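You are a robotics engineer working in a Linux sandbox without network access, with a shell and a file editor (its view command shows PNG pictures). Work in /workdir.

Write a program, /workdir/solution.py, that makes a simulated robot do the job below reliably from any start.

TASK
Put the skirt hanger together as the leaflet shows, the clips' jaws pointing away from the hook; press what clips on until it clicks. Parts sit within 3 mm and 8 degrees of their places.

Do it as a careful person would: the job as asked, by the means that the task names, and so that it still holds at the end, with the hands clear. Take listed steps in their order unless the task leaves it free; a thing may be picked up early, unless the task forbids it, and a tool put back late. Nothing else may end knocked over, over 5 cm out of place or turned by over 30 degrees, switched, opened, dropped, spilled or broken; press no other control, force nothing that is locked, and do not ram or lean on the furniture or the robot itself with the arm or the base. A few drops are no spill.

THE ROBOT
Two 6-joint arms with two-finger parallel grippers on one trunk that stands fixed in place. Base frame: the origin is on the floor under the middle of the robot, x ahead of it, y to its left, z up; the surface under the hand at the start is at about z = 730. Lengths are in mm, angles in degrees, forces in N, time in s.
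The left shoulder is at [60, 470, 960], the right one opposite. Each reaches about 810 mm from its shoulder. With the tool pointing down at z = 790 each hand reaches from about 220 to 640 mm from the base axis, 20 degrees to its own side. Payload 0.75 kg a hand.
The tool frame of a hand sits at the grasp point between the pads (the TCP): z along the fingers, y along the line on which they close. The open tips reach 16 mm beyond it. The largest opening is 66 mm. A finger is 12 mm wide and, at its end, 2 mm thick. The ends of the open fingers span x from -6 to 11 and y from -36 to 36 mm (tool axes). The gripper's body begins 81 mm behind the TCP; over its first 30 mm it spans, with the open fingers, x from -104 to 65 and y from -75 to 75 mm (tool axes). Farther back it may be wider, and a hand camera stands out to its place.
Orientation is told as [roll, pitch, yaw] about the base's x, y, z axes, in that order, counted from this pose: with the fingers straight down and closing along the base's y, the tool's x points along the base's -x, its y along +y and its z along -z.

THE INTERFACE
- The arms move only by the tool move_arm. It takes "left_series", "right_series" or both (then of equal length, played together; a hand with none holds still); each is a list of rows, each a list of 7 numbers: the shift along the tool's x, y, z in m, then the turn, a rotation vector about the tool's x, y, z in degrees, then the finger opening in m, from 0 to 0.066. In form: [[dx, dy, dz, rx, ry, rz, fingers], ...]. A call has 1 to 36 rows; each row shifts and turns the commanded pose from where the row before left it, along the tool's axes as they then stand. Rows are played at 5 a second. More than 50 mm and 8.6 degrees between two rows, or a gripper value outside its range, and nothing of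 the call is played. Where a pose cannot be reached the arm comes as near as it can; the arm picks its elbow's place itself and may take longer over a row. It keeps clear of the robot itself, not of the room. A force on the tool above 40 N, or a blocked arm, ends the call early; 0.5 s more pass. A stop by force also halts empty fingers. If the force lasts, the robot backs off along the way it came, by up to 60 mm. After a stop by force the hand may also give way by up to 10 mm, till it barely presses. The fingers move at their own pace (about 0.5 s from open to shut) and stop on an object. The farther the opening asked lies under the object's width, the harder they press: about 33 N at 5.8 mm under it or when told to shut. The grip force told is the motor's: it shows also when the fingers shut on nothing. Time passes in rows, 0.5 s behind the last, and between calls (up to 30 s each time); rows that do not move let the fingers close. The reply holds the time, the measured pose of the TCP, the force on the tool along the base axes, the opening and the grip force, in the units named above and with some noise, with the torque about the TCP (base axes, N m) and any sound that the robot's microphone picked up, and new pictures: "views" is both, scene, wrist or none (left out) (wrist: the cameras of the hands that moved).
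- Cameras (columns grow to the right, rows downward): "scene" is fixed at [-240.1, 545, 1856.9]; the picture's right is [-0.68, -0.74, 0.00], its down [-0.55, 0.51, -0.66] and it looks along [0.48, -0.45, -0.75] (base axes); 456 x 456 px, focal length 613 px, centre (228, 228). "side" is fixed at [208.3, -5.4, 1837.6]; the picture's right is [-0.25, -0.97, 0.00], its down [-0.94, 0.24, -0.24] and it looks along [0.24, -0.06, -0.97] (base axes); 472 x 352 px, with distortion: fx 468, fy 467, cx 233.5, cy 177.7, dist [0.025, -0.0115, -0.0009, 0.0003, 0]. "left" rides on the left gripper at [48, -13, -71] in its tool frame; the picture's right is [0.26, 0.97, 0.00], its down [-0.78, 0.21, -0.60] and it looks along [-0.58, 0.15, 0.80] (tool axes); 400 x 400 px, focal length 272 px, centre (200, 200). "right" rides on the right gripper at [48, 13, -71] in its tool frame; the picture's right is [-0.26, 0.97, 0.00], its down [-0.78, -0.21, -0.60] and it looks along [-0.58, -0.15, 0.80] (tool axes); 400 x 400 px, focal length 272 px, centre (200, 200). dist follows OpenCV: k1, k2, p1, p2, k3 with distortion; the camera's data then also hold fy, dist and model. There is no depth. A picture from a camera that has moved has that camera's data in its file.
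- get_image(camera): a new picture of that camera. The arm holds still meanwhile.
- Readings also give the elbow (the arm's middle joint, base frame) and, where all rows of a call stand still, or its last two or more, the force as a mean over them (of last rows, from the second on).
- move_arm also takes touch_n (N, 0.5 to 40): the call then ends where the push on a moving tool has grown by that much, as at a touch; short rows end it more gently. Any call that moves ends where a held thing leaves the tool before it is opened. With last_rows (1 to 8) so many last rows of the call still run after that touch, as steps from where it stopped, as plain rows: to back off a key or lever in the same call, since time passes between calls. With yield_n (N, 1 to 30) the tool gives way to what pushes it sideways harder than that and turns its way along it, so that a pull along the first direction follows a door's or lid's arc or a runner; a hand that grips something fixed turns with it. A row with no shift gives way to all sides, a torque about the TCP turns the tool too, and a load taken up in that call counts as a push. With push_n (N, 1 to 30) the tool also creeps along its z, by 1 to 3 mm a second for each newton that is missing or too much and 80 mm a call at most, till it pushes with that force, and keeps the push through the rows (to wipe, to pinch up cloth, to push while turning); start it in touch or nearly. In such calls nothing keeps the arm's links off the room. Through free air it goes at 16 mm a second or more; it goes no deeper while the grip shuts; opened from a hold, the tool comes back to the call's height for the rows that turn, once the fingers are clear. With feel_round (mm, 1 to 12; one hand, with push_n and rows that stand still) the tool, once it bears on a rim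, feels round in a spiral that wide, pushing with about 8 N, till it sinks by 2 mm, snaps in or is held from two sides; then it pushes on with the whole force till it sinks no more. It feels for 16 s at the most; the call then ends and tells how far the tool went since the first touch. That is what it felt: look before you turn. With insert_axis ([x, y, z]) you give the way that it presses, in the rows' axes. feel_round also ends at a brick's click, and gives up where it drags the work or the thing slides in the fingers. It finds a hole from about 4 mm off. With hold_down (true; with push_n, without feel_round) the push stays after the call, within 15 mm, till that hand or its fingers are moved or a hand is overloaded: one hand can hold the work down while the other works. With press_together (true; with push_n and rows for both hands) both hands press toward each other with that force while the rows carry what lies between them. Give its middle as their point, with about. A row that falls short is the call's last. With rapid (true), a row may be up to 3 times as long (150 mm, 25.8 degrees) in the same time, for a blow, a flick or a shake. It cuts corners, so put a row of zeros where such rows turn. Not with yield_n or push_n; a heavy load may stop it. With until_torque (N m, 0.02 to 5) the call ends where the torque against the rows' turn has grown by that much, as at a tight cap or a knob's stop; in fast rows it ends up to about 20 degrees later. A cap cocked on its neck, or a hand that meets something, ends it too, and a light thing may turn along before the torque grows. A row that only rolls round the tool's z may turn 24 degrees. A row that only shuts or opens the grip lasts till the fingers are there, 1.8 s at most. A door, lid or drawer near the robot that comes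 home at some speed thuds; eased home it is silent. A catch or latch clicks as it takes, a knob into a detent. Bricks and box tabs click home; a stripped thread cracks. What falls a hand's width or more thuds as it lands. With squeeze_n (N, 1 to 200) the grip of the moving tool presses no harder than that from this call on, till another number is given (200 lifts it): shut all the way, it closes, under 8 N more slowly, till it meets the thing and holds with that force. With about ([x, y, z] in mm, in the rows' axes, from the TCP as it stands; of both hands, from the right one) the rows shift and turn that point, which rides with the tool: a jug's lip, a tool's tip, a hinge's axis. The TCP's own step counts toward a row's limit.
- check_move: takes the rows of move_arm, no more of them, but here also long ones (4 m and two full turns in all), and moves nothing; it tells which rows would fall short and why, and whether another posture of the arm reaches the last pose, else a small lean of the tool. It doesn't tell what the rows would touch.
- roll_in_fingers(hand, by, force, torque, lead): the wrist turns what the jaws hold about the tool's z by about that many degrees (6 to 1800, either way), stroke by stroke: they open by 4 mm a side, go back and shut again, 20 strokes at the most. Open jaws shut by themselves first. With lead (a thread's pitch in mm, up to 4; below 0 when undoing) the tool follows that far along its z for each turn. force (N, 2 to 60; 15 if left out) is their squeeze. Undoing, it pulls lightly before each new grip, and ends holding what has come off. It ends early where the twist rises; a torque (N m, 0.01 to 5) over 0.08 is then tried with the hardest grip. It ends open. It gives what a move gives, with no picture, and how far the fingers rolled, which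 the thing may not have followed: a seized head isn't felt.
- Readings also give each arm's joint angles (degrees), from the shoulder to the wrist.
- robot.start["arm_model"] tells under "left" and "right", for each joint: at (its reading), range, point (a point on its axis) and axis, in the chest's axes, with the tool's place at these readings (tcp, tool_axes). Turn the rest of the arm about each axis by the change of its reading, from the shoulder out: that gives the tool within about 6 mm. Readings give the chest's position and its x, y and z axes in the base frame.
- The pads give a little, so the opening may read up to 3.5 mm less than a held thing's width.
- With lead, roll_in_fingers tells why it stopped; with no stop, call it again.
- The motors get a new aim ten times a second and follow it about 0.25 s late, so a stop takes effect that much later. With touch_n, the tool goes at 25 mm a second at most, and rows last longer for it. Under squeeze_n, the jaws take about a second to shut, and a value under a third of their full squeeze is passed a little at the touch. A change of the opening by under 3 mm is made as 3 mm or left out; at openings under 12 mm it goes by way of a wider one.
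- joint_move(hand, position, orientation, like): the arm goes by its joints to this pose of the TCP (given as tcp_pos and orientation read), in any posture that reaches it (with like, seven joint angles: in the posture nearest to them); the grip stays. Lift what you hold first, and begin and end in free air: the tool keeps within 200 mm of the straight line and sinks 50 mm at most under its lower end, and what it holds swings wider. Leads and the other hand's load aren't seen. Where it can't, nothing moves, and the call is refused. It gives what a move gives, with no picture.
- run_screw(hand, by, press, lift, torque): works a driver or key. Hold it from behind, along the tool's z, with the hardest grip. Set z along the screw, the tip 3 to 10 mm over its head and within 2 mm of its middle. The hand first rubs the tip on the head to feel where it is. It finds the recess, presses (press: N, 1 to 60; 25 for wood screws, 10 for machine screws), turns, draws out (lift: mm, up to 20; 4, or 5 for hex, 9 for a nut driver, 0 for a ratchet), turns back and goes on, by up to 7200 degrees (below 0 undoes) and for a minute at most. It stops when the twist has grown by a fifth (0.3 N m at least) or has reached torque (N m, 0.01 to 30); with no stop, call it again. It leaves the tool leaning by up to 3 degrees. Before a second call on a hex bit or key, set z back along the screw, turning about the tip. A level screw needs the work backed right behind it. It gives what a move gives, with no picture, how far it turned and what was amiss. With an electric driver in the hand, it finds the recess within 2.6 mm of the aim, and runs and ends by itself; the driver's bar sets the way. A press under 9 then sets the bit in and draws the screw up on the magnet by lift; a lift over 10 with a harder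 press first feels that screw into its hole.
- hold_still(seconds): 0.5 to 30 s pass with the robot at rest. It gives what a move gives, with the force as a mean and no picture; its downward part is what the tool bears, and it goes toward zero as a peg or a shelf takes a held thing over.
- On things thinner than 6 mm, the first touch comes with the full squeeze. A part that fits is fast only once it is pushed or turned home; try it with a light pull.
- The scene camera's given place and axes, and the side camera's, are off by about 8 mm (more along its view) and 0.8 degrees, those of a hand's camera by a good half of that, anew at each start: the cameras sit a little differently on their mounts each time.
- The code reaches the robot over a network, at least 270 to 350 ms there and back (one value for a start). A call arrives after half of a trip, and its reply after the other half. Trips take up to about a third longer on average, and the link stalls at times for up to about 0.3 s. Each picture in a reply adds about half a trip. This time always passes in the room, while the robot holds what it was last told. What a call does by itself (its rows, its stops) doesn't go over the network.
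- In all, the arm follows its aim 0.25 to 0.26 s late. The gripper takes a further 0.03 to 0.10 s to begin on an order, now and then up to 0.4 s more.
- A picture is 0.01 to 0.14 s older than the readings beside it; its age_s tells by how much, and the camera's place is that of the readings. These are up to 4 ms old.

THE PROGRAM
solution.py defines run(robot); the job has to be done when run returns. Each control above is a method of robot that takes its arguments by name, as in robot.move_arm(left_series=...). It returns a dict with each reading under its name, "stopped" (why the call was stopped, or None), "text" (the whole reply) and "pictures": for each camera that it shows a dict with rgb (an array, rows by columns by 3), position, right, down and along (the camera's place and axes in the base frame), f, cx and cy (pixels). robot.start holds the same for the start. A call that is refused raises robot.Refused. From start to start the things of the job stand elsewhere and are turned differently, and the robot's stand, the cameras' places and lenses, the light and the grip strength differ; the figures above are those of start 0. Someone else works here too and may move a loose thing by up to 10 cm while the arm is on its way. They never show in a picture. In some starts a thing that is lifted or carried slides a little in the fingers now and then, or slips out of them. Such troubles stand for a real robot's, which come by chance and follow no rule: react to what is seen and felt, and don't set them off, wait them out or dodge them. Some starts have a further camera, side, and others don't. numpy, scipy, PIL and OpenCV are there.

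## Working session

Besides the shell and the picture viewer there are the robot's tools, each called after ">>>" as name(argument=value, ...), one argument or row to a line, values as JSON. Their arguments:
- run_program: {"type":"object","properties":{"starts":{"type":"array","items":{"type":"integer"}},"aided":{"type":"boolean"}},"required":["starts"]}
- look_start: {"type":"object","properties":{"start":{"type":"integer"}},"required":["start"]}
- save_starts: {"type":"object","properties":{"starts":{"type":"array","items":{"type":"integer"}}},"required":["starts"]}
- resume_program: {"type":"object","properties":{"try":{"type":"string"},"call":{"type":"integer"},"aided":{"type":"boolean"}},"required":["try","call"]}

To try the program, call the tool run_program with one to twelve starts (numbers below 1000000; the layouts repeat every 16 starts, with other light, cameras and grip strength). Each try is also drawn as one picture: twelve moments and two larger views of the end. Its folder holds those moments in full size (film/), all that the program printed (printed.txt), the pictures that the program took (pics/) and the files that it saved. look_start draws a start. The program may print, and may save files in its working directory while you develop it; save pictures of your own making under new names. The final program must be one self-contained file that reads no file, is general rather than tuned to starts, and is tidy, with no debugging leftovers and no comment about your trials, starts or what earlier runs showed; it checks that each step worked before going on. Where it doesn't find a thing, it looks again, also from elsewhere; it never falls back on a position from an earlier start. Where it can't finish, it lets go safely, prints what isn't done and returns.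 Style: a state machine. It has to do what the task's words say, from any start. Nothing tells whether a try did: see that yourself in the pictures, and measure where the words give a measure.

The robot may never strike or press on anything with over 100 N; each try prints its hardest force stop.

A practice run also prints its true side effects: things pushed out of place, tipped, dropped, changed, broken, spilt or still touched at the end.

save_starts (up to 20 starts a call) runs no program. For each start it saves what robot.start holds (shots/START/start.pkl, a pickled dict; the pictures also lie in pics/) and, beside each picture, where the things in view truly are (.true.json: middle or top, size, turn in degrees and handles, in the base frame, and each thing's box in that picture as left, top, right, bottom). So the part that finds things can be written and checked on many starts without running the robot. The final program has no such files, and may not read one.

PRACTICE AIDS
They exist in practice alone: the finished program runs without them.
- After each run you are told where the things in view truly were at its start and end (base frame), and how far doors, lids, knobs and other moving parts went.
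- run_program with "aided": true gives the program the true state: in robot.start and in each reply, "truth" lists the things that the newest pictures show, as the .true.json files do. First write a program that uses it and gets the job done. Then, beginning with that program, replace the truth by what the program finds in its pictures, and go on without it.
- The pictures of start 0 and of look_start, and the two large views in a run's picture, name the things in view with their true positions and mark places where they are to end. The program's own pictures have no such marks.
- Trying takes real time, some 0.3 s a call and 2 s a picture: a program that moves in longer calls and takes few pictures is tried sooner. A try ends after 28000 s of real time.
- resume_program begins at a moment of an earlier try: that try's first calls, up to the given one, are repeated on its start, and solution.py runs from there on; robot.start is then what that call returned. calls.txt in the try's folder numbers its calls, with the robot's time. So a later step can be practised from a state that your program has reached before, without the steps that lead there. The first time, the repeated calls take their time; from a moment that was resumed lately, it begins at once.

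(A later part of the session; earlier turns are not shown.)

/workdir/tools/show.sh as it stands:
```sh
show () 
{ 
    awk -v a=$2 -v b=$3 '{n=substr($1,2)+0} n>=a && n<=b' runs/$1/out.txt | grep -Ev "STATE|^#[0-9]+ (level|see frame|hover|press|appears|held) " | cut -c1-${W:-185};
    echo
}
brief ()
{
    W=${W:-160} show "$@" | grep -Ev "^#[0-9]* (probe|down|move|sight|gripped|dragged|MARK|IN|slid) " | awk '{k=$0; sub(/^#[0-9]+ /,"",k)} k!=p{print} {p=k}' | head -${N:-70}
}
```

>>> run_program(
  starts=[160,161,162,163,164,165,166,167,168,169,170,171],
)

```text
start 160: the program ran to its end; ended at 1267 s after 575 calls; force stops 0; side effects: none; picture: runs/044_start160/film.png
truly, at the start (base frame, mm): hanger frame middle [410.0, -50.0, 741.0], turned -90.0 degrees; clip bar middle [450.0, 180.0, 748.0], turned 0.0 degrees; clip bar middle [450.0, 223.0, 748.0], turned 0.0 degrees; clip bar middle [450.0, 266.0, 748.0], turned 0.0 degrees; side strip middle [450.0, 310.0, 747.0], turned -90.0 degrees; side strip middle [450.0, 356.0, 747.0], turned -90.0 degrees; skirt clip middle [335.0, -321.0, 745.0], turned -86.0 degrees; skirt clip middle [335.0, -394.0, 745.0], turned -95.0 degrees; skirt clip middle [335.0, -470.0, 745.0], turned -88.0 degrees; skirt clip middle [413.0, -321.0, 745.0], turned -86.0 degrees; skirt clip middle [413.0, -394.0, 745.0], turned -95.0 degrees; skirt clip middle [413.0, -470.0, 745.0], turned -88.0 degrees; hanger hook middle [534.0, -340.0, 746.0], turned -90.0 degrees; head plate middle [472.0, -455.0, 739.0], turned -90.0 degrees; size marker middle [523.0, -455.0, 743.0], turned -90.0 degrees; corner cap middle [575.0, -425.0, 742.0], turned 0.0 degrees
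truly, at the end (base frame, mm): hanger frame middle [392.0, -89.0, 741.0], turned -88.0 degrees; clip bar middle [428.0, -88.0, 743.0], turned -88.0 degrees; clip bar middle [368.0, -90.0, 743.0], turned -88.0 degrees; clip bar middle [308.0, -92.0, 743.0], turned -88.0 degrees; side strip middle [373.0, -225.0, 749.0], turned 92.0 degrees; side strip middle [363.0, 45.0, 749.0], turned -88.0 degrees; skirt clip middle [420.0, -163.0, 743.0], turned -89.0 degrees; skirt clip middle [295.0, -17.0, 743.0], turned -88.0 degrees; skirt clip middle [300.0, -167.0, 743.0], turned -89.0 degrees; skirt clip middle [415.0, -13.0, 743.0], turned -87.0 degrees; skirt clip middle [355.0, -15.0, 743.0], turned -88.0 degrees; skirt clip middle [360.0, -165.0, 743.0], turned -89.0 degrees; hanger hook middle [522.0, -84.0, 742.0], turned -87.0 degrees; head plate middle [478.0, -86.0, 751.0], turned -89.0 degrees; size marker middle [506.0, -85.0, 744.0], turned 91.0 degrees; corner cap middle [473.0, 49.0, 745.0], turned 92.0 degrees
The hanger is assembled.

start 161: the program ran to its end; ended at 1192 s after 506 calls; force stops 0; side effects: none; picture: runs/044_start161/film.png
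truly, at the start (base frame, mm): hanger frame middle [434.0, -60.0, 741.0], turned -20.0 degrees; clip bar middle [450.0, 180.0, 748.0], turned 0.0 degrees; clip bar middle [450.0, 223.0, 748.0], turned 0.0 degrees; clip bar middle [450.0, 266.0, 748.0], turned 0.0 degrees; side strip middle [450.0, 310.0, 747.0], turned -90.0 degrees; side strip middle [450.0, 356.0, 747.0], turned -90.0 degrees; skirt clip middle [334.0, -331.0, 745.0], turned -82.0 degrees; skirt clip middle [339.0, -404.0, 745.0], turned -91.0 degrees; skirt clip middle [344.0, -480.0, 745.0], turned -84.0 degrees; skirt clip middle [412.0, -325.0, 745.0], turned -82.0 degrees; skirt clip middle [405.0, -414.0, 745.0], turned -96.0 degrees; skirt clip middle [422.0, -475.0, 745.0], turned -84.0 degrees; hanger hook middle [534.0, -336.0, 746.0], turned -86.0 degrees; head plate middle [480.0, -455.0, 739.0], turned -86.0 degrees; size marker middle [531.0, -452.0, 743.0], turned -86.0 degrees; corner cap middle [580.0, -419.0, 742.0], turned 4.0 degrees
truly, at the end (base frame, mm): hanger frame middle [376.0, -93.0, 741.0], turned -90.0 degrees; clip bar middle [411.0, -93.0, 743.0], turned -90.0 degrees; clip bar middle [351.0, -93.0, 743.0], turned -90.0 degrees; clip bar middle [291.0, -93.0, 743.0], turned -90.0 degrees; side strip middle [351.0, -228.0, 749.0], turned -90.0 degrees; side strip middle [352.0, 42.0, 749.0], turned -90.0 degrees; skirt clip middle [401.0, -168.0, 743.0], turned -90.0 degrees; skirt clip middle [342.0, -18.0, 743.0], turned -91.0 degrees; skirt clip middle [281.0, -167.0, 743.0], turned -91.0 degrees; skirt clip middle [402.0, -18.0, 743.0], turned -91.0 degrees; skirt clip middle [282.0, -18.0, 743.0], turned -90.0 degrees; skirt clip middle [341.0, -168.0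, 743.0], turned -90.0 degrees; hanger hook middle [506.0, -93.0, 742.0], turned -90.0 degrees; head plate middle [461.0, -93.0, 751.0], turned 90.0 degrees; size marker middle [489.0, -93.0, 744.0], turned 90.0 degrees; corner cap middle [462.0, 42.0, 745.0], turned 35.0 degrees
The hanger is assembled.

start 162: the program ran to its end; ended at 1175 s after 472 calls; force stops 0; side effects: none; picture: runs/044_start162/film.png
truly, at the start (base frame, mm): hanger frame middle [418.0, -64.0, 741.0], turned -132.0 degrees; clip bar middle [450.0, 180.0, 748.0], turned 0.0 degrees; clip bar middle [450.0, 223.0, 748.0], turned 0.0 degrees; clip bar middle [450.0, 266.0, 748.0], turned 0.0 degrees; side strip middle [450.0, 310.0, 747.0], turned -90.0 degrees; side strip middle [450.0, 356.0, 747.0], turned -90.0 degrees; skirt clip middle [335.0, -321.0, 745.0], turned -86.0 degrees; skirt clip middle [335.0, -394.0, 745.0], turned -95.0 degrees; skirt clip middle [335.0, -470.0, 745.0], turned -88.0 degrees; skirt clip middle [413.0, -321.0, 745.0], turned -86.0 degrees; skirt clip middle [408.0, -394.0, 745.0], turned -27.0 degrees; skirt clip middle [413.0, -470.0, 745.0], turned -88.0 degrees; hanger hook middle [534.0, -340.0, 746.0], turned -90.0 degrees; head plate middle [472.0, -455.0, 739.0], turned -90.0 degrees; size marker middle [523.0, -455.0, 743.0], turned -90.0 degrees; corner cap middle [563.0, -462.0, 742.0], turned -109.0 degrees
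truly, at the end (base frame, mm): hanger frame middle [378.0, -91.0, 741.0], turned -89.0 degrees; clip bar middle [414.0, -91.0, 743.0], turned -89.0 degrees; clip bar middle [354.0, -91.0, 743.0], turned -89.0 degrees; clip bar middle [294.0, -91.0, 743.0], turned -89.0 degrees; side strip middle [355.0, -226.0, 749.0], turned -90.0 degrees; side strip middle [352.0, 44.0, 749.0], turned -89.0 degrees; skirt clip middle [403.0, -15.0, 743.0], turned -89.0 degrees; skirt clip middle [344.0, -166.0, 743.0], turned -89.0 degrees; skirt clip middle [283.0, -17.0, 743.0], turned -89.0 degrees; skirt clip middle [404.0, -165.0, 743.0], turned -90.0 degrees; skirt clip middle [343.0, -16.0, 743.0], turned -90.0 degrees; skirt clip middle [284.0, -166.0, 743.0], turned -90.0 degrees; hanger hook middle [508.0, -89.0, 742.0], turned -89.0 degrees; head plate middle [464.0, -90.0, 751.0], turned -90.0 degrees; size marker middle [492.0, -89.0, 744.0], turned 91.0 degrees; corner cap middle [462.0, 45.0, 745.0], turned -79.0 degrees
The hanger is assembled.

start 163: the program ran to its end; ended at 1166 s after 485 calls; force stops 0; side effects: none; picture: runs/044_start163/film.png
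truly, at the start (base frame, mm): hanger frame middle [399.0, -101.0, 741.0], turned -87.0 degrees; clip bar middle [450.0, 180.0, 748.0], turned 0.0 degrees; clip bar middle [450.0, 223.0, 748.0], turned 0.0 degrees; clip bar middle [450.0, 266.0, 748.0], turned 0.0 degrees; side strip middle [450.0, 310.0, 747.0], turned -90.0 degrees; side strip middle [450.0, 356.0, 747.0], turned -90.0 degrees; skirt clip middle [335.0, -321.0, 745.0], turned -86.0 degrees; skirt clip middle [335.0, -394.0, 745.0], turned -95.0 degrees; skirt clip middle [335.0, -470.0, 745.0], turned -88.0 degrees; skirt clip middle [413.0, -321.0, 745.0], turned -86.0 degrees; skirt clip middle [413.0, -394.0, 745.0], turned -95.0 degrees; skirt clip middle [413.0, -470.0, 745.0], turned -88.0 degrees; hanger hook middle [534.0, -340.0, 746.0], turned -90.0 degrees; head plate middle [472.0, -455.0, 739.0], turned -90.0 degrees; size marker middle [523.0, -455.0, 743.0], turned -90.0 degrees; corner cap middle [575.0, -425.0, 742.0], turned 0.0 degrees
truly, at the end (base frame, mm): hanger frame middle [372.0, -91.0, 741.0], turned -89.0 degrees; clip bar middle [407.0, -90.0, 743.0], turned -89.0 degrees; clip bar middle [348.0, -91.0, 743.0], turned -89.0 degrees; clip bar middle [288.0, -91.0, 743.0], turned -90.0 degrees; side strip middle [349.0, -226.0, 749.0], turned -90.0 degrees; side strip middle [347.0, 44.0, 749.0], turned -89.0 degrees; skirt clip middle [397.0, -16.0, 743.0], turned -89.0 degrees; skirt clip middle [399.0, -166.0, 743.0], turned -90.0 degrees; skirt clip middle [337.0, -16.0, 743.0], turned -89.0 degrees; skirt clip middle [339.0, -166.0, 743.0], turned -90.0 degrees; skirt clip middle [277.0, -17.0, 743.0], turned -89.0 degrees; skirt clip middle [279.0, -167.0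, 743.0], turned -89.0 degrees; hanger hook middle [502.0, -89.0, 742.0], turned -89.0 degrees; head plate middle [458.0, -90.0, 751.0], turned -90.0 degrees; size marker middle [486.0, -90.0, 744.0], turned 91.0 degrees; corner cap middle [457.0, 45.0, 745.0], turned 31.0 degrees
The hanger is assembled.

start 164: the program ran to its end; ended at 1109 s after 449 calls; force stops 0; side effects: none; picture: runs/044_start164/film.png
truly, at the start (base frame, mm): hanger frame middle [500.0, -30.0, 741.0], turned 92.0 degrees; clip bar middle [433.0, 180.0, 748.0], turned -2.0 degrees; clip bar middle [434.0, 223.0, 748.0], turned -2.0 degrees; clip bar middle [436.0, 266.0, 748.0], turned -2.0 degrees; side strip middle [437.0, 310.0, 747.0], turned -92.0 degrees; side strip middle [438.0, 356.0, 747.0], turned -92.0 degrees; skirt clip middle [334.0, -349.0, 745.0], turned -81.0 degrees; skirt clip middle [341.0, -422.0, 745.0], turned -90.0 degrees; skirt clip middle [348.0, -498.0, 745.0], turned -83.0 degrees; skirt clip middle [412.0, -342.0, 745.0], turned -81.0 degrees; skirt clip middle [415.0, -440.0, 745.0], turned -54.0 degrees; skirt clip middle [426.0, -491.0, 745.0], turned -83.0 degrees; hanger hook middle [535.0, -350.0, 746.0], turned -85.0 degrees; head plate middle [483.0, -471.0, 739.0], turned -85.0 degrees; size marker middle [534.0, -466.0, 743.0], turned -85.0 degrees; corner cap middle [568.0, -429.0, 742.0], turned 26.0 degrees
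truly, at the end (base frame, mm): hanger frame middle [379.0, -97.0, 741.0], turned -91.0 degrees; clip bar middle [414.0, -98.0, 743.0], turned -91.0 degrees; clip bar middle [355.0, -97.0, 743.0], turned -91.0 degrees; clip bar middle [295.0, -95.0, 743.0], turned 89.0 degrees; side strip middle [352.0, -232.0, 749.0], turned -91.0 degrees; side strip middle [357.0, 38.0, 749.0], turned -91.0 degrees; skirt clip middle [286.0, -21.0, 743.0], turned -91.0 degrees; skirt clip middle [403.0, -173.0, 743.0], turned -91.0 degrees; skirt clip middle [283.0, -171.0, 743.0], turned -91.0 degrees; skirt clip middle [406.0, -23.0, 743.0], turned -91.0 degrees; skirt clip middle [346.0, -22.0, 743.0], turned -91.0 degrees; skirt clip middle [343.0, -172.0, 743.0], turned -91.0 degrees; hanger hook middle [509.0, -99.0, 742.0], turned -91.0 degrees; head plate middle [465.0, -99.0, 751.0], turned 88.0 degrees; size marker middle [493.0, -99.0, 744.0], turned 88.0 degrees; corner cap middle [467.0, 36.0, 745.0], turned 55.0 degrees
The hanger is assembled.

start 165: the program ran to its end; ended at 1305 s after 534 calls; force stops 0; side effects: none; picture: runs/044_start165/film.png
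truly, at the start (base frame, mm): hanger frame middle [443.0, -58.0, 741.0], turned -34.0 degrees; clip bar middle [450.0, 180.0, 748.0], turned 0.0 degrees; clip bar middle [450.0, 223.0, 748.0], turned 0.0 degrees; clip bar middle [450.0, 266.0, 748.0], turned 0.0 degrees; side strip middle [450.0, 310.0, 747.0], turned -90.0 degrees; side strip middle [450.0, 356.0, 747.0], turned -90.0 degrees; skirt clip middle [331.0, -322.0, 745.0], turned -86.0 degrees; skirt clip middle [330.0, -395.0, 745.0], turned -95.0 degrees; skirt clip middle [329.0, -472.0, 745.0], turned -88.0 degrees; skirt clip middle [409.0, -322.0, 745.0], turned -86.0 degrees; skirt clip middle [408.0, -396.0, 745.0], turned -95.0 degrees; skirt clip middle [407.0, -472.0, 745.0], turned -88.0 degrees; hanger hook middle [530.0, -343.0, 746.0], turned -90.0 degrees; head plate middle [466.0, -457.0, 739.0], turned -90.0 degrees; size marker middle [517.0, -458.0, 743.0], turned -90.0 degrees; corner cap middle [570.0, -428.0, 742.0], turned 0.0 degrees
truly, at the end (base frame, mm): hanger frame middle [380.0, -95.0, 741.0], turned -90.0 degrees; clip bar middle [416.0, -95.0, 743.0], turned 89.0 degrees; clip bar middle [356.0, -95.0, 743.0], turned -91.0 degrees; clip bar middle [296.0, -94.0, 743.0], turned -90.0 degrees; side strip middle [355.0, -230.0, 749.0], turned 89.0 degrees; side strip middle [357.0, 40.0, 749.0], turned -90.0 degrees; skirt clip middle [407.0, -20.0, 743.0], turned -90.0 degrees; skirt clip middle [405.0, -170.0, 743.0], turned -91.0 degrees; skirt clip middle [347.0, -20.0, 743.0], turned -90.0 degrees; skirt clip middle [345.0, -169.0, 743.0], turned -91.0 degrees; skirt clip middle [287.0, -19.0, 743.0], turned -90.0 degrees; skirt clip middle [285.0, -169.0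, 743.0], turned -91.0 degrees; hanger hook middle [510.0, -94.0, 742.0], turned -89.0 degrees; head plate middle [466.0, -95.0, 751.0], turned -89.0 degrees; size marker middle [494.0, -95.0, 744.0], turned -89.0 degrees; corner cap middle [467.0, 40.0, 745.0], turned 73.0 degrees
The hanger is assembled.

start 166: the program ran to its end; ended at 1174 s after 487 calls; force stops 0; side effects: none; picture: runs/044_start166/film.png
truly, at the start (base frame, mm): hanger frame middle [353.0, -116.0, 741.0], turned -81.0 degrees; clip bar middle [400.0, 130.0, 748.0], turned 0.0 degrees; clip bar middle [400.0, 173.0, 748.0], turned 0.0 degrees; clip bar middle [400.0, 216.0, 748.0], turned 0.0 degrees; side strip middle [400.0, 260.0, 747.0], turned -90.0 degrees; side strip middle [400.0, 306.0, 747.0], turned -90.0 degrees; skirt clip middle [285.0, -371.0, 745.0], turned -86.0 degrees; skirt clip middle [285.0, -444.0, 745.0], turned -95.0 degrees; skirt clip middle [285.0, -520.0, 745.0], turned -88.0 degrees; skirt clip middle [365.0, -385.0, 745.0], turned 135.0 degrees; skirt clip middle [363.0, -444.0, 745.0], turned -95.0 degrees; skirt clip middle [363.0, -520.0, 745.0], turned -88.0 degrees; hanger hook middle [484.0, -390.0, 746.0], turned -90.0 degrees; head plate middle [422.0, -505.0, 739.0], turned -90.0 degrees; size marker middle [473.0, -505.0, 743.0], turned -90.0 degrees; corner cap middle [525.0, -475.0, 742.0], turned 0.0 degrees
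truly, at the end (base frame, mm): hanger frame middle [380.0, -116.0, 741.0], turned -89.0 degrees; clip bar middle [415.0, -116.0, 743.0], turned -89.0 degrees; clip bar middle [355.0, -117.0, 743.0], turned -89.0 degrees; clip bar middle [295.0, -117.0, 743.0], turned -89.0 degrees; side strip middle [357.0, -251.0, 749.0], turned -89.0 degrees; side strip middle [354.0, 19.0, 749.0], turned -89.0 degrees; skirt clip middle [404.0, -41.0, 743.0], turned -89.0 degrees; skirt clip middle [406.0, -190.0, 743.0], turned -90.0 degrees; skirt clip middle [286.0, -192.0, 743.0], turned -89.0 degrees; skirt clip middle [284.0, -42.0, 743.0], turned -89.0 degrees; skirt clip middle [346.0, -191.0, 743.0], turned -89.0 degrees; skirt clip middle [344.0, -41.0, 743.0], turned -90.0 degrees; hanger hook middle [510.0, -114.0, 742.0], turned -89.0 degrees; head plate middle [465.0, -115.0, 751.0], turned 91.0 degrees; size marker middle [493.0, -114.0, 744.0], turned -89.0 degrees; corner cap middle [464.0, 20.0, 745.0], turned 86.0 degrees
The hanger is assembled.

start 167: the program ran to its end; ended at 1195 s after 512 calls; force stops 0; side effects: none; picture: runs/044_start167/film.png
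truly, at the start (base frame, mm): hanger frame middle [511.0, -78.0, 741.0], turned 97.0 degrees; clip bar middle [450.0, 180.0, 748.0], turned 0.0 degrees; clip bar middle [450.0, 223.0, 748.0], turned 0.0 degrees; clip bar middle [450.0, 266.0, 748.0], turned 0.0 degrees; side strip middle [450.0, 310.0, 747.0], turned -90.0 degrees; side strip middle [450.0, 356.0, 747.0], turned -90.0 degrees; skirt clip middle [335.0, -321.0, 745.0], turned -86.0 degrees; skirt clip middle [335.0, -394.0, 745.0], turned -95.0 degrees; skirt clip middle [335.0, -470.0, 745.0], turned -88.0 degrees; skirt clip middle [411.0, -322.0, 745.0], turned 108.0 degrees; skirt clip middle [411.0, -412.0, 745.0], turned -83.0 degrees; skirt clip middle [413.0, -470.0, 745.0], turned -88.0 degrees; hanger hook middle [534.0, -340.0, 746.0], turned -90.0 degrees; head plate middle [472.0, -455.0, 739.0], turned -90.0 degrees; size marker middle [523.0, -455.0, 743.0], turned -90.0 degrees; corner cap middle [637.0, -506.0, 737.0], turned 12.0 degrees
truly, at the end (base frame, mm): hanger frame middle [378.0, -97.0, 741.0], turned -89.0 degrees; clip bar middle [414.0, -96.0, 743.0], turned -89.0 degrees; clip bar middle [354.0, -98.0, 743.0], turned -89.0 degrees; clip bar middle [294.0, -99.0, 743.0], turned -89.0 degrees; side strip middle [357.0, -232.0, 749.0], turned -89.0 degrees; side strip middle [351.0, 38.0, 749.0], turned -89.0 degrees; skirt clip middle [402.0, -21.0, 743.0], turned -88.0 degrees; skirt clip middle [342.0, -22.0, 743.0], turned -89.0 degrees; skirt clip middle [286.0, -174.0, 743.0], turned -89.0 degrees; skirt clip middle [406.0, -171.0, 743.0], turned -89.0 degrees; skirt clip middle [282.0, -24.0, 743.0], turned -89.0 degrees; skirt clip middle [346.0, -172.0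, 743.0], turned -89.0 degrees; hanger hook middle [508.0, -93.0, 742.0], turned -88.0 degrees; head plate middle [464.0, -95.0, 751.0], turned 91.0 degrees; size marker middle [492.0, -93.0, 744.0], turned -88.0 degrees; corner cap middle [467.0, -230.0, 745.0], turned -158.0 degrees
The hanger is assembled.

start 168: the program ran to its end; ended at 1686 s after 672 calls; force stops 0; side effects: none; picture: runs/044_start168/film.png
truly, at the start (base frame, mm): hanger frame middle [399.0, -151.0, 741.0], turned 169.0 degrees; clip bar middle [400.0, 80.0, 748.0], turned 0.0 degrees; clip bar middle [400.0, 123.0, 748.0], turned 0.0 degrees; clip bar middle [400.0, 166.0, 748.0], turned 0.0 degrees; side strip middle [400.0, 210.0, 747.0], turned -90.0 degrees; side strip middle [400.0, 256.0, 747.0], turned -90.0 degrees; skirt clip middle [285.0, -421.0, 745.0], turned -86.0 degrees; skirt clip middle [285.0, -494.0, 745.0], turned -95.0 degrees; skirt clip middle [285.0, -570.0, 745.0], turned -88.0 degrees; skirt clip middle [359.0, -435.0, 745.0], turned 12.0 degrees; skirt clip middle [363.0, -494.0, 745.0], turned -95.0 degrees; skirt clip middle [363.0, -570.0, 745.0], turned -88.0 degrees; hanger hook middle [484.0, -440.0, 746.0], turned -90.0 degrees; head plate middle [422.0, -555.0, 739.0], turned -90.0 degrees; size marker middle [473.0, -555.0, 743.0], turned -90.0 degrees; corner cap middle [525.0, -525.0, 742.0], turned 0.0 degrees
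truly, at the end (base frame, mm): hanger frame middle [386.0, -114.0, 741.0], turned -89.0 degrees; clip bar middle [422.0, -113.0, 743.0], turned -89.0 degrees; clip bar middle [362.0, -115.0, 743.0], turned -89.0 degrees; clip bar middle [302.0, -116.0, 743.0], turned -89.0 degrees; side strip middle [365.0, -249.0, 749.0], turned -89.0 degrees; side strip middle [358.0, 21.0, 749.0], turned -89.0 degrees; skirt clip middle [413.0, -188.0, 743.0], turned -89.0 degrees; skirt clip middle [350.0, -39.0, 743.0], turned -89.0 degrees; skirt clip middle [294.0, -191.0, 743.0], turned -89.0 degrees; skirt clip middle [410.0, -38.0, 743.0], turned -87.0 degrees; skirt clip middle [290.0, -41.0, 743.0], turned -88.0 degrees; skirt clip middle [353.0, -189.0, 743.0], turned -89.0 degrees; hanger hook middle [516.0, -109.0, 742.0], turned -87.0 degrees; head plate middle [472.0, -111.0, 751.0], turned 93.0 degrees; size marker middle [500.0, -110.0, 744.0], turned -89.0 degrees; corner cap middle [468.0, 23.0, 745.0], turned 63.0 degrees
The hanger is assembled.

start 169: the program ran to its end; ended at 1036 s after 435 calls; force stops 0; side effects: none; picture: runs/044_start169/film.png
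truly, at the start (base frame, mm): hanger frame middle [408.0, -63.0, 741.0], turned -98.0 degrees; clip bar middle [450.0, 180.0, 748.0], turned 0.0 degrees; clip bar middle [450.0, 223.0, 748.0], turned 0.0 degrees; clip bar middle [450.0, 266.0, 748.0], turned 0.0 degrees; side strip middle [450.0, 310.0, 747.0], turned -90.0 degrees; side strip middle [450.0, 356.0, 747.0], turned -90.0 degrees; skirt clip middle [335.0, -321.0, 745.0], turned -86.0 degrees; skirt clip middle [335.0, -394.0, 745.0], turned -95.0 degrees; skirt clip middle [335.0, -470.0, 745.0], turned -88.0 degrees; skirt clip middle [413.0, -321.0, 745.0], turned -86.0 degrees; skirt clip middle [413.0, -394.0, 745.0], turned -95.0 degrees; skirt clip middle [413.0, -470.0, 745.0], turned -88.0 degrees; hanger hook middle [534.0, -340.0, 746.0], turned -90.0 degrees; head plate middle [472.0, -455.0, 739.0], turned -90.0 degrees; size marker middle [523.0, -455.0, 743.0], turned -90.0 degrees; corner cap middle [595.0, -415.0, 742.0], turned 112.0 degrees
truly, at the end (base frame, mm): hanger frame middle [373.0, -91.0, 741.0], turned -89.0 degrees; clip bar middle [409.0, -91.0, 743.0], turned -89.0 degrees; clip bar middle [349.0, -92.0, 743.0], turned -89.0 degrees; clip bar middle [289.0, -92.0, 743.0], turned -89.0 degrees; side strip middle [350.0, -227.0, 749.0], turned 91.0 degrees; side strip middle [347.0, 43.0, 749.0], turned -89.0 degrees; skirt clip middle [398.0, -16.0, 743.0], turned -88.0 degrees; skirt clip middle [338.0, -17.0, 743.0], turned -89.0 degrees; skirt clip middle [278.0, -17.0, 743.0], turned -90.0 degrees; skirt clip middle [400.0, -166.0, 743.0], turned -90.0 degrees; skirt clip middle [340.0, -167.0, 743.0], turned -90.0 degrees; skirt clip middle [280.0, -167.0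, 743.0], turned -90.0 degrees; hanger hook middle [503.0, -90.0, 742.0], turned -90.0 degrees; head plate middle [459.0, -90.0, 751.0], turned 91.0 degrees; size marker middle [487.0, -90.0, 744.0], turned 91.0 degrees; corner cap middle [460.0, -225.0, 745.0], turned 143.0 degrees
The hanger is assembled.

start 170: the program ran to its end; ended at 1212 s after 508 calls; force stops 0; side effects: none; picture: runs/044_start170/film.png
truly, at the start (base frame, mm): hanger frame middle [390.0, -46.0, 741.0], turned -40.0 degrees; clip bar middle [400.0, 180.0, 748.0], turned 0.0 degrees; clip bar middle [400.0, 223.0, 748.0], turned 0.0 degrees; clip bar middle [400.0, 266.0, 748.0], turned 0.0 degrees; side strip middle [400.0, 310.0, 747.0], turned -90.0 degrees; side strip middle [400.0, 356.0, 747.0], turned -90.0 degrees; skirt clip middle [284.0, -324.0, 745.0], turned -86.0 degrees; skirt clip middle [283.0, -397.0, 745.0], turned -95.0 degrees; skirt clip middle [283.0, -474.0, 745.0], turned -88.0 degrees; skirt clip middle [362.0, -325.0, 745.0], turned -86.0 degrees; skirt clip middle [361.0, -398.0, 745.0], turned -95.0 degrees; skirt clip middle [361.0, -474.0, 745.0], turned -88.0 degrees; hanger hook middle [483.0, -345.0, 746.0], turned -90.0 degrees; head plate middle [420.0, -459.0, 739.0], turned -90.0 degrees; size marker middle [471.0, -460.0, 743.0], turned -90.0 degrees; corner cap middle [523.0, -430.0, 742.0], turned 0.0 degrees
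truly, at the end (base frame, mm): hanger frame middle [382.0, -96.0, 741.0], turned -89.0 degrees; clip bar middle [418.0, -95.0, 743.0], turned -89.0 degrees; clip bar middle [358.0, -96.0, 743.0], turned -89.0 degrees; clip bar middle [297.0, -98.0, 743.0], turned -89.0 degrees; side strip middle [360.0, -232.0, 749.0], turned 91.0 degrees; side strip middle [355.0, 38.0, 749.0], turned -89.0 degrees; skirt clip middle [409.0, -171.0, 743.0], turned -90.0 degrees; skirt clip middle [289.0, -173.0, 743.0], turned -89.0 degrees; skirt clip middle [286.0, -23.0, 743.0], turned -89.0 degrees; skirt clip middle [406.0, -21.0, 743.0], turned -88.0 degrees; skirt clip middle [346.0, -22.0, 743.0], turned -89.0 degrees; skirt clip middle [349.0, -172.0, 743.0], turned -89.0 degrees; hanger hook middle [512.0, -94.0, 742.0], turned -89.0 degrees; head plate middle [468.0, -95.0, 751.0], turned -89.0 degrees; size marker middle [496.0, -94.0, 744.0], turned -90.0 degrees; corner cap middle [465.0, 40.0, 745.0], turned -89.0 degrees
The hanger is assembled.

start 171: the program ran to its end; ended at 1151 s after 478 calls; force stops 0; side effects: none; picture: runs/044_start171/film.png
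truly, at the start (base frame, mm): hanger frame middle [437.0, -6.0, 741.0], turned -174.0 degrees; clip bar middle [450.0, 180.0, 748.0], turned 0.0 degrees; clip bar middle [450.0, 223.0, 748.0], turned 0.0 degrees; clip bar middle [450.0, 266.0, 748.0], turned 0.0 degrees; side strip middle [450.0, 310.0, 747.0], turned -90.0 degrees; side strip middle [450.0, 356.0, 747.0], turned -90.0 degrees; skirt clip middle [335.0, -321.0, 745.0], turned -86.0 degrees; skirt clip middle [335.0, -394.0, 745.0], turned -95.0 degrees; skirt clip middle [335.0, -470.0, 745.0], turned -88.0 degrees; skirt clip middle [413.0, -321.0, 745.0], turned -86.0 degrees; skirt clip middle [430.0, -377.0, 745.0], turned 118.0 degrees; skirt clip middle [413.0, -470.0, 745.0], turned -88.0 degrees; hanger hook middle [534.0, -340.0, 746.0], turned -90.0 degrees; head plate middle [472.0, -455.0, 739.0], turned -90.0 degrees; size marker middle [523.0, -455.0, 743.0], turned -90.0 degrees; corner cap middle [575.0, -425.0, 742.0], turned 0.0 degrees
truly, at the end (base frame, mm): hanger frame middle [373.0, -91.0, 741.0], turned -90.0 degrees; clip bar middle [409.0, -91.0, 743.0], turned -90.0 degrees; clip bar middle [349.0, -92.0, 743.0], turned -90.0 degrees; clip bar middle [289.0, -91.0, 743.0], turned -90.0 degrees; side strip middle [349.0, -227.0, 749.0], turned 90.0 degrees; side strip middle [348.0, 43.0, 749.0], turned -90.0 degrees; skirt clip middle [398.0, -16.0, 743.0], turned -89.0 degrees; skirt clip middle [338.0, -17.0, 743.0], turned -90.0 degrees; skirt clip middle [339.0, -167.0, 743.0], turned -90.0 degrees; skirt clip middle [279.0, -167.0, 743.0], turned -89.0 degrees; skirt clip middle [399.0, -166.0, 743.0], turned -90.0 degrees; skirt clip middle [278.0, -17.0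, 743.0], turned -90.0 degrees; hanger hook middle [503.0, -91.0, 742.0], turned -90.0 degrees; head plate middle [458.0, -91.0, 751.0], turned -90.0 degrees; size marker middle [486.0, -91.0, 744.0], turned 90.0 degrees; corner cap middle [458.0, 44.0, 745.0], turned 61.0 degrees
The hanger is assembled.
```

```bash
cd /workdir; python3 tools/sum.py 044
```

```text
044_start160 re:64 1:36 2:56[t3] 3:19 4:34 5:36[t2] 6:25 7:20 8:19 9:19 10:21 11:18 12:37[t2] 13:93[t4 ph*2] 14:27 15:24 16:26 ||  #575 END 16 t= 1266.9 cpu 54
044_start161 re:59 1:47[STOP@81 SETBA@82 DROPP@83 s] 2:34 3:19 4:33 5:27[t1] 6:18 7:19 8:19 9:20 10:22 11:17 12:17 13:47[t4] 14:60[t3] 15:18 16:29 ||  #506 END 16 t= 1191.7 cpu 57
044_start162 re:81[SETBA@50 ff] 1:38 2:33 3:38 4:32 5:20 6:20 7:20 8:21 9:17 10:18 11:20 12:23[t1] 13:21 14:28[t1] 15:21 16:20 ||  #472 END 16 t= 1174.4 cpu 57
044_start163 re:63 1:37[t1] 2:37 3:31[t1] 4:40 5:23 6:34[t1] 7:21 8:23 9:18 10:18 11:19 12:30 13:20 14:26 15:18 16:26 ||  #485 END 16 t= 1165.6 cpu 52
044_start164 re:65 1:31 2:33 3:34 4:43[t1] 5:28[t1] 6:19 7:18 8:17 9:20 10:22 11:19 12:21 13:19 14:18 15:22 16:19 ||  #449 END 16 t= 1108.6 cpu 50
044_start165 re:60 1:85[STOP@84 SETBA@85 DROPP@86 s RESCU@95 STOP@103 SETBA@104 DROPP@105 s RESCU@114] 2:66[t5] 3:18 4:48 5:19 6:26 7:20 8:20 9:18 10:23 11:17 12:17 13:32[t1] 14:18 15:17 16:29 ||  #534 END 16 t= 1304.5 cpu 70
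044_start166 re:51 1:31 2:34 3:38 4:45[t2] 5:21 6:21 7:20 8:31 9:17 10:23 11:19 12:16 13:33[t2] 14:32 15:37[t2] 16:17 ||  #487 END 16 t= 1174.0 cpu 48
044_start167 re:63 1:34 2:33 3:39 4:37[t1] 5:21 6:24 7:25 8:22 9:18 10:22 11:20 12:29[t1] 13:30[t1] 14:46[t1] 15:19 16:29[t1] ||  #512 END 16 t= 1194.5 cpu 48
044_start168 re:65 1:96[t8] 2:53[t3] 3:37 4:30 5:60 6:42[ff t1 ff] 7:21 8:19 9:22 10:16 11:18 12:48[t4] 13:73[ff*3 t5] 14:19 15:29[t2] 16:23[t1] ||  #672 END 16 t= 1685.3 cpu 74
044_start169 re:57 1:32 2:33 3:17 4:40[t1] 5:23 6:22 7:23 8:18 9:18 10:31[t1] 11:16 12:16 13:21 14:33 15:17 16:17 ||  #435 END 16 t= 1035.5 cpu 47
044_start170 re:63 1:39[t1] 2:44[t1] 3:36 4:40 5:20 6:23 7:18 8:20 9:18 10:22 11:29[s*2] 12:32 13:24 14:20 15:25 16:34[RESCU@476] ||  #508 END 16 t= 1212.1 cpu 64
044_start171 re:67 1:45[t1] 2:32 3:27[t1] 4:34 5:28[t1] 6:24 7:20 8:19 9:20 10:20 11:16 12:16 13:35 14:29[t1] 15:27[t1] 16:18 ||  #478 END 16 t= 1150.5 cpu 51
```

```bash
cd /workdir; . tools/show.sh; grep -n "MARK 12\|MARK 13" runs/044_start160/out.txt; awk '/MARK 12/,/MARK 13/' runs/044_start160/out.txt | grep -v STATE | cut -c1-170 | grep -Ev "see frame|held " | head -120
```

```text
471:#404 MARK 12 t= 943.8 cpu 46
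563:#497 MARK 13 t= 1107.9 cpu 50
#404 MARK 12 t= 943.8 cpu 46
#404 move right 2.57 (472.0 -448.0 735.0 y-91.1 t0.0) (-3.8 0.0 18.2 y0.0 t180.0) True
#405 inspect 0.86 217.73 (470.4 -448.9 734.3 y-89.6 t0.3) 
#405 level (470.4 -449.5 734.4 y-89.6 t0.0) 20.11 0
#409 at [ 0.37 -0.38 -0.35  0.22  0.09 -0.05] [-1.4  1.3  3.6] 38.8
#410 grip 22.9 [-1.9  1.2  4.6]
#410 appears [ 0.52 -0.18 -1.28  0.05 -0.83 -0.1 ] 0.74
#415 hover [-0.77  0.28  8.9   0.03  0.13  0.26] 
#416 probe [-0.83  0.43  2.57  0.04  0.11  0.22] [-0.3 -0.9  9.5]
#417 down [-1.06  0.64  2.28  0.04  0.21  0.12] [ 2.1  3.1 10.5]
#418 press [-0.99  0.85  1.68  0.03  0.29 -0.19] [-4.1 -4.3 14.2]
#419 press [-1.03  1.06  1.58  0.04  0.4  -0.2 ] [ 0.9  0.2 21.1]
#420 press [-0.99  1.19  0.42 -0.05  0.79 -0.52] [ 4.8  5.2 24.6]
#421 press [-1.08  0.7  -1.15 -0.26  0.69 -0.61] [-4.1 -2.8 27. ]
#427 hover [ 0.79 -0.39  6.68 -0.2  -0.18 -0.03] 
#428 probe [ 0.68  0.96  3.82  0.11  0.1  -0.29] [2.7 2.8 9.4]
#429 down [-0.74  2.19  3.98  0.42  0.39 -0.32] [-1.  -2.   8.6]
#437 hover [-0.69 -1.11  9.3  -0.1   0.13  0.06] 
#438 probe [-3.16  1.    4.62  0.31  0.51 -0.01] [-7.4 -8.4  5.1]
#439 down [-3.7   1.6   4.26  0.73  0.89  0.01] [1.8 1.9 9.1]
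#448 hover [-0.85  0.92  8.76  0.05  0.33 -0.19] 
#449 probe [-0.34  0.06  3.86 -0.03  0.26  0.39] [-1.7 -1.6  6.8]
#450 down [-0.44  0.16  3.76 -0.03  0.26  0.39] [-3.1 -3.   8. ]
#451 press [-0.98  0.43  2.31  0.17  0.24  0.26] [ 2.7  1.4 13.1]
#452 press [-0.89  0.41  2.03  0.47  0.12  0.21] [-1.3 -1.6 18.1]
#453 press [-0.71  0.42  1.8   0.56 -0.09  0.31] [-0.5 -0.9 24. ]
#454 press [-0.43  0.09  1.52  0.47 -0.08  0.31] [-1.8 -1.8 28.7]
#455 press [-0.18  0.12  1.3   0.57 -0.19  0.4 ] [ 1.   1.1 34.8]
#465 hover [ 1.05 -0.93  6.99 -0.18 -0.4  -0.33] 
#466 probe [-1.23  1.31  3.4   0.34 -0.01 -0.12] [-6.1 -6.   7.3]
#467 down [-1.98  1.99  3.33  0.36  0.51 -0.04] [-1.5 -1.   9. ]
#468 press [-1.96  2.09  1.89  0.57  0.59 -0.09] [ 4.6  4.4 14.3]
#469 press [-1.85  1.94  1.8   0.46  0.5  -0.07] [-2.4 -1.7 19.2]
#470 press [-1.73  2.18  1.48  0.56  0.49 -0.08] [ 5.2  5.5 27.1]
#471 press [-1.55  2.09  1.35  0.66  0.29  0.11] [ 0.7  2.2 31.2]
#472 press [-1.32  1.97  1.24  0.66  0.19  0.11] [-0.6  1.  36.1]
#473 IN plate 4
#476 CHECK plate 0.79 [ 1.51 -1.71  5.22  0.11  1.33  2.88] 
#482 press [-2.11 -1.59 15.05 -0.15 -5.36 -0.09] [-2.5 -2.8 16.4]
#483 press [-2.27 -1.27 14.85 -0.15 -5.17 -0.2 ] [ 4.2  3.  21.7]
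#484 press [-2.29 -1.1  14.6  -0.35 -4.86 -0.4 ] [ 0.3 -1.1 27.7]
#485 press [-2.36 -0.91 14.43 -0.45 -4.66 -0.5 ] [ 2.6  2.3 33.6]
#488 CHECK plate 0.85 [ 1.67 -0.28  3.78  0.75  0.13 -1.89] 
#492 press [-0.55  0.84 12.32  0.01 -5.59  0.2 ] [ 2.3  2.9 13.9]
#493 press [-0.5   0.92 12.14 -0.09 -5.48  0.21] [ 5.4  4.9 18.4]
#494      t=1103.4 move_arm   {'heard': 'snap, snap'}
#494 press [-0.05  0.66 11.11 -0.39 -5.17  0.01] [ 3.2  2.7 24.5]
#497 CHECK plate 0.89 [ 1.73 -0.35  1.88  0.22 -1.34 -1.81] 
#497 MARK 13 t= 1107.9 cpu 50
```

```bash
cd /workdir; awk '/MARK ready/,/MARK 1 /' runs/044_start168/out.txt | grep -v STATE | cut -c1-170 | grep -E "hover|probe|held|see frame|inspect|appears|error" | head -70; grep -E "error|sound" runs/044_start168/out.txt | cut -c1-200
```

```text
#67 inspect 0.92 225.83 (397.4 87.7 742.4 y-179.7 t0.9) 
#72 appears [-2.82  0.15  1.56  0.15 -0.64  0.12] 0.91
#74 held 0.96 101.47 [ 0.52  0.06 -0.76  0.    0.08  0.04] 10.9
#74 see frame left 186.18 0.86 [-0.62 -0.78 -3.98  0.23 -0.23 -0.09]
#81 inspect 0.86 324.82 (314.0 -121.3 740.5 y-90.6 t0.3) 
#85 appears [ 0.01  0.55  0.25  0.05  0.37 -0.11] 0.89
#87 held 0.95 73.65 [ 0.11 -0.18  0.15  0.06 -0.53  0.18] 10.9
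#87 see frame right 325.63 0.54 [ 0.38  3.16  0.39  0.04  0.2  -0.16]
#87 see frame right 322.25 0.53 [-0.06  0.41 -0.58 -0.08 -0.09 -0.03]
#91 hover [ 0.31 -0.36 16.32 -0.19 -0.01  0.13] 
#92 probe [ 1.32 -0.73  7.63 -0.12 -0.09  0.17] [-1.3 -1.9  1.5]
#95 held 0.97 73.24 [-0.05 -0.17 -0.16  0.11 -0.45  0.25] 10.9
#95 see frame right 321.98 0.64 [-0.39  0.81  1.57  0.12  0.33 -0.27]
#95 see frame right 322.96 0.51 [-0.16  0.91 -1.53 -0.11 -0.31 -0.16]
#100 hover [ 0.08  0.05 17.49 -0.28 -0.11 -0.15] 
#101 probe [-2.11  1.93 15.96  0.26  0.45 -0.13] [-0.3 -0.8 12.1]
#103 held 0.94 77.74 [-0.05 -0.19 -0.15  0.15 -0.38  0.32] 10.9
#103 see frame right 299.04 0.65 [-1.94  0.03  1.72  0.19  0.43  0.06]
#103 see frame right 311.95 0.53 [-0.11  1.06 -1.66 -0.19 -0.39 -0.1 ]
#110 hover [-0.11  0.99 17.39  0.13 -0.18 -0.12] 
#111 probe [-0.37  0.86 11.68  0.11 -0.16 -0.1 ] [-0.7 -1.7 10.2]
#113 held 0.93 86.49 [ 0.76 -0.21  1.32  0.26 -2.36  0.64] 10.9
#113 see frame right 327.15 0.52 [-0.13  0.07  0.42  0.06  0.07 -0.17]
#113 see frame right 325.57 0.51 [-0.02  0.26 -0.42 -0.06 -0.08 -0.03]
#116 hover [-0.23 -0.19 17.7   0.24  0.29 -0.11] 
#117 probe [-0.09  0.01  7.37 -0.09  0.22 -0.08] [-4.5 -3.8  3. ]
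#122 held 0.96 83.41 [ 0.74 -0.23  1.29  0.13 -2.07  0.39] 10.9
#122 see frame right 338.76 0.63 [-1.96  1.69  1.62  0.13  0.36 -0.09]
#122 see frame right 333.7 0.51 [-0.09  1.04 -1.65 -0.14 -0.37 -0.16]
#127 hover [-1.03  0.28 17.46  0.07  0.03 -0.29] 
#128 probe [-1.6   0.67 11.13  0.27  0.23 -0.25] [-0.3 -0.1  7.5]
#130 held 0.93 95.73 [ 0.78 -0.27  1.28  0.25 -3.53  0.65] 10.9
#130 see frame right 279.61 0.59 [-2.5  -0.18  0.38  0.07  0.03  0.  ]
#130 see frame right 279.37 0.58 [-0.07  0.3  -0.46 -0.08 -0.07 -0.04]
#134 hover [ 1.61 -1.45 16.61 -0.   -0.09  0.07] 
#135 probe [ 2.94 -3.57  6.12 -0.46 -0.54  0.08] [-3.2 -3.8  4.1]
#138 held 0.97 87.44 [ 1.03 -0.11  1.85  0.13 -3.29  0.38] 10.9
#138 see frame right 263.72 0.64 [ 1.21 -2.76  1.03  0.1   0.2  -0.17]
#138 see frame right 262.96 0.62 [-0.06  0.57 -0.99 -0.09 -0.19 -0.07]
#141 hover [ 0.19  1.19 17.1  -0.19 -0.11 -0.4 ] 
#142 probe [-0.24  2.26 12.29  0.21  0.17 -0.14] [ 1.3  0.7 11.1]
#144 held 0.91 100.83 [ 1.19 -0.22  2.12  0.23 -4.79  0.64] 10.9
#144 see frame right 286.68 0.56 [-0.91  0.37  0.45  0.06  0.12  0.23]
#144 see frame right 292.08 0.55 [-0.01  0.26 -0.42 -0.05 -0.1  -0.03]
#148 hover [ 1.2   1.45 16.82  0.04  0.13  0.04] 
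#149 probe [ 1.07  1.97 16.43  0.14  0.13 -0.05] [-5.  -4.1 15.1]
#151 held 0.96 100.49 [ 0.84 -0.27  2.18  0.06 -4.86  0.3 ] 11.0
#151 see frame right 296.69 0.66 [-0.27 -0.97  1.25  0.08  0.34  0.07]
#151 see frame right 318.31 0.54 [-0.02  0.68 -1.22 -0.09 -0.32 -0.12]
#154 hover [ 0.29 -0.54 17.07 -0.16  0.    0.17] 
#155 probe [ 2.71 -2.23  4.97 -0.62 -0.44  0.08] [-2.5 -2.4  2. ]
#161 see frame right 541.6 0.76 [-0.77  0.62  2.79 -0.16  0.46  0.13]
#56 sound left [327.34 -26.34 730.  ] 0.07 [-5.7  9.1  5.2]
#57 error [-0.6  -0.02  0.44 -0.75  3.05 -3.51  4.2   1.96 -0.15  0.1  -0.11  0.08 -0.22]
#61 sound right [ 325.72 -216.03  730.  ] 2.13 [-5.3 -6.6 26.2]
#64 sound right [ 396.06 -161.48  730.  ] 1.54 [-11.  -11.4  17.1]
#65 error [ 1.6  -0.27 -0.24 -2.64  0.39 -3.7   4.64  7.01 -4.06 -0.18  0.17 -0.08  3.68]
```

```bash
cd /workdir; awk '/MARK 5 /,/MARK 6 /' runs/044_start168/out.txt | cut -c1-150 | grep -E "see frame|find_frame|sight|search|CHECK|held" | head -30; echo; awk '/MARK 12 /,/MARK 13 /' runs/044_start168/out.txt | cut -c1-150 | grep -E "see frame|find_frame|sight|search|CHECK|held|hover|probe" | head -70
```

```text
#349 held 0.84 170.06 [-0.03 -0.    0.15 -0.27  0.22 -0.22] 46.8
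#349 see frame right 767.79 0.5 [ 6.83  3.26 -1.03 -0.02 -0.13  0.32]
#349 see frame right 763.84 0.5 [ 7.19  3.27 -1.09  0.   -0.09  0.32]
#349 STATE find_frame clip
#353 search 0.76 [ 370. -122.] -89.9
#354 sight left 742.35 0.91 [-1.58 -0.56  0.55  0.   -0.18 -0.95]
#355 sight left 881.04 0.87 [-0.29  0.37  1.45 -0.09 -0.01  0.17]
#357 held 0.87 169.97 [-0.08  0.02  0.2  -0.41  0.3  -0.18] 46.8
#357 see frame right 771.8 0.52 [ 5.2   2.18  0.21 -0.04 -0.41  0.15]
#357 see frame right 771.33 0.5 [ 5.91  2.18  0.01 -0.02 -0.36  0.19]
#367 held 0.89 169.87 [-0.09  0.04  0.2  -0.54  0.21 -0.11] 46.8
#367 see frame right 778.73 0.56 [ 1.18 -1.13  2.4  -0.09 -0.68  0.77]
#376 see frame right 900.61 0.48 [ 8.78  1.42 -2.91  0.18  0.59 -0.25]
#376 see frame right 899.75 0.48 [ 9.01  1.41 -2.94  0.18  0.63 -0.26]
#376 STATE find_frame clip
#379 search 0.78 [ 366. -122.] -89.9
#380 sight right 795.38 0.87 [-0.9   5.72  4.45 -0.07  0.03 -0.54]
#382 sight right 821.31 0.83 [-1.53 -3.95  4.29 -1.17 -0.06  0.15]
#383 see frame right 895.52 0.8 [-0.81 -0.9   2.27 -0.25 -0.04 -0.02]
#383 CHECK clip 0.78 [0.02 0.35 1.78 0.75 0.54 1.25] 

#535 held 0.79 214.57 [-0.23  0.23 -0.35 -0.16  0.99  0.35] 22.8
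#535 see frame right 145.7 0.37 [-1.38 -1.64 -0.02 -0.06  0.02  0.24]
#535 see frame right 131.02 0.43 [ 3.16 -1.48  0.29 -0.12  0.05  0.28]
#535 STATE find_frame plate
#539 search 0.73 [ 376. -110.] -89.9
#540 sight left 1480.28 0.87 [-0.67 -0.32  0.87 -0.28 -0.13  0.67]
#541 sight left 410.95 0.75 [ 1.85 -0.61  2.98 -1.15 -0.64 -0.2 ]
#544 held 0.78 214.66 [-0.09  0.23 -0.47 -0.39  1.12  0.45] 22.8
#544 see frame right 145.49 0.42 [-0.81 -1.25  0.75 -0.15  0.15 -0.16]
#544 see frame right 121.1 0.47 [ 6.18 -1.37  0.31 -0.08  0.03  0.13]
#544 see frame right 67.99 0.61 [ 0.49  0.2   0.   -0.    0.    0.07]
#546 hover [-0.41 -0.46  8.8  -0.11 -0.24 -0.21] 
#547 probe [ 0.17 -1.42  3.95 -0.3  -0.04 -0.31] [-7.3 -8.2  6.9]
#550 held 0.79 214.35 [ 0.01  0.13 -0.13 -0.84  1.33  0.62] 22.8
#550 see frame right 145.74 0.41 [-1.61  1.5  -0.29  0.04 -0.02  0.16]
#550 see frame right 145.69 0.42 [-1.53  1.57 -0.13  0.02 -0.01  0.15]
#550 STATE find_frame plate
#554 search 0.67 [ 376. -110.] -87.84
#555 sight left 681.9 0.88 [-0.71 -1.99  0.95 -1.   -0.12 -1.24]
#556 sight left 1116.2 0.9 [ 1.21 -0.27  0.23 -0.08  0.28  0.14]
#558 held 0.78 214.46 [ 0.14  0.16 -0.22 -1.11  1.42  0.75] 22.8
#558 see frame right 119.17 0.46 [ 0.5  -3.57  0.23 -0.05  0.01 -0.08]
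#558 see frame right 69.58 0.31 [-0.25  1.62 -0.22  0.05 -0.01  0.01]
#560 hover [-0.43  0.5   8.03 -0.16 -0.02 -0.01] 
#561 probe [ 1.91 -3.07  6.15 -0.78 -0.28 -0.13] [-2.6 -2.5  8.4]
#563 held 0.78 214.15 [ 0.04  0.21 -0.55 -1.15  2.62  0.92] 22.8
#563 see frame right 134.75 0.49 [ 2.34  1.8   0.21 -0.06  0.03  0.39]
#563 see frame right 52.89 0.22 [ 0.25  0.88 -0.44  0.11 -0.04  0.03]
#565 hover [ 0.68 -0.39  8.18 -0.07 -0.09  0.05] 
#566 probe [ 1.06 -0.9   6.95 -0.18 -0.28  0.16] [ 0.1 -1.2 13.1]
#568 held 0.73 213.91 [ 0.11  0.13 -0.44 -1.22  3.02  0.94] 22.8
#568 see frame right 109.07 0.49 [ 1.05 -0.23 -0.21  0.05 -0.02 -0.05]
#568 see frame right 61.46 0.29 [-1.02  2.12 -0.22  0.06 -0.02  0.05]
#571 hover [ 0.5  -0.23  8.33  0.06 -0.12 -0.16] 
#572 probe [ 2.43 -2.98  7.14 -0.46 -0.38 -0.08] [-1.3 -2.2 10.1]
#574 held 0.71 213.91 [ 0.03  0.17 -0.75 -1.3   3.78  0.96] 22.8
#574 see frame right 122.16 0.51 [-1.79  0.95 -0.05  0.01  0.    0.01]
#574 see frame right 46.61 0.27 [-0.09 -0.04 -0.18  0.05 -0.02 -0.02]
#577 hover [-1.47 -1.3   7.96  0.05 -0.04  0.06] 
#578 probe [-0.3  -3.15  6.75 -0.17 -0.23  0.05] [-9.1 -7.1 10.5]
#580 held 0.73 213.74 [ 0.02  0.17 -0.86 -1.41  4.37  1.04] 22.8
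#580 see frame right 140.58 0.44 [-0.48  0.58  0.03  0.   -0.01 -0.01]
#580 see frame right 140.58 0.44 [-0.49  0.59  0.05  0.   -0.   -0.01]
#580 STATE find_frame plate
#584 search 0.68 [ 380. -108.] -87.84
#585 sight left 1293.07 0.91 [ 0.49 -2.89  1.33 -0.15 -0.2  -0.84]
#586 sight left 446.73 0.8 [-0.41 -1.01  1.9  -0.65  0.16  0.48]
#588 held 0.77 213.93 [ 0.08  0.28 -1.2  -1.46  4.74  1.15] 22.8
#588 see frame right 165.36 0.5 [-0.4  -0.87  1.08 -0.19  0.31 -0.58]
#588 see frame right 71.54 0.52 [ 0.75  1.15 -1.07  0.18 -0.3   0.44]
#590 hover [ 0.65  0.69  8.97  0.21  0.14 -0.33] 
#591 probe [ 1.1  -1.05  3.35 -0.08 -0.15 -0.02] [ 0.2 -1.   8.3]
#600 see frame right 357.02 0.75 [-2.88 -1.49  1.3  -0.17  0.33 -0.12]
#600 CHECK plate 0.7 [-2.57 -0.51  1.61 -0.59 -0.32  1.53] 
```

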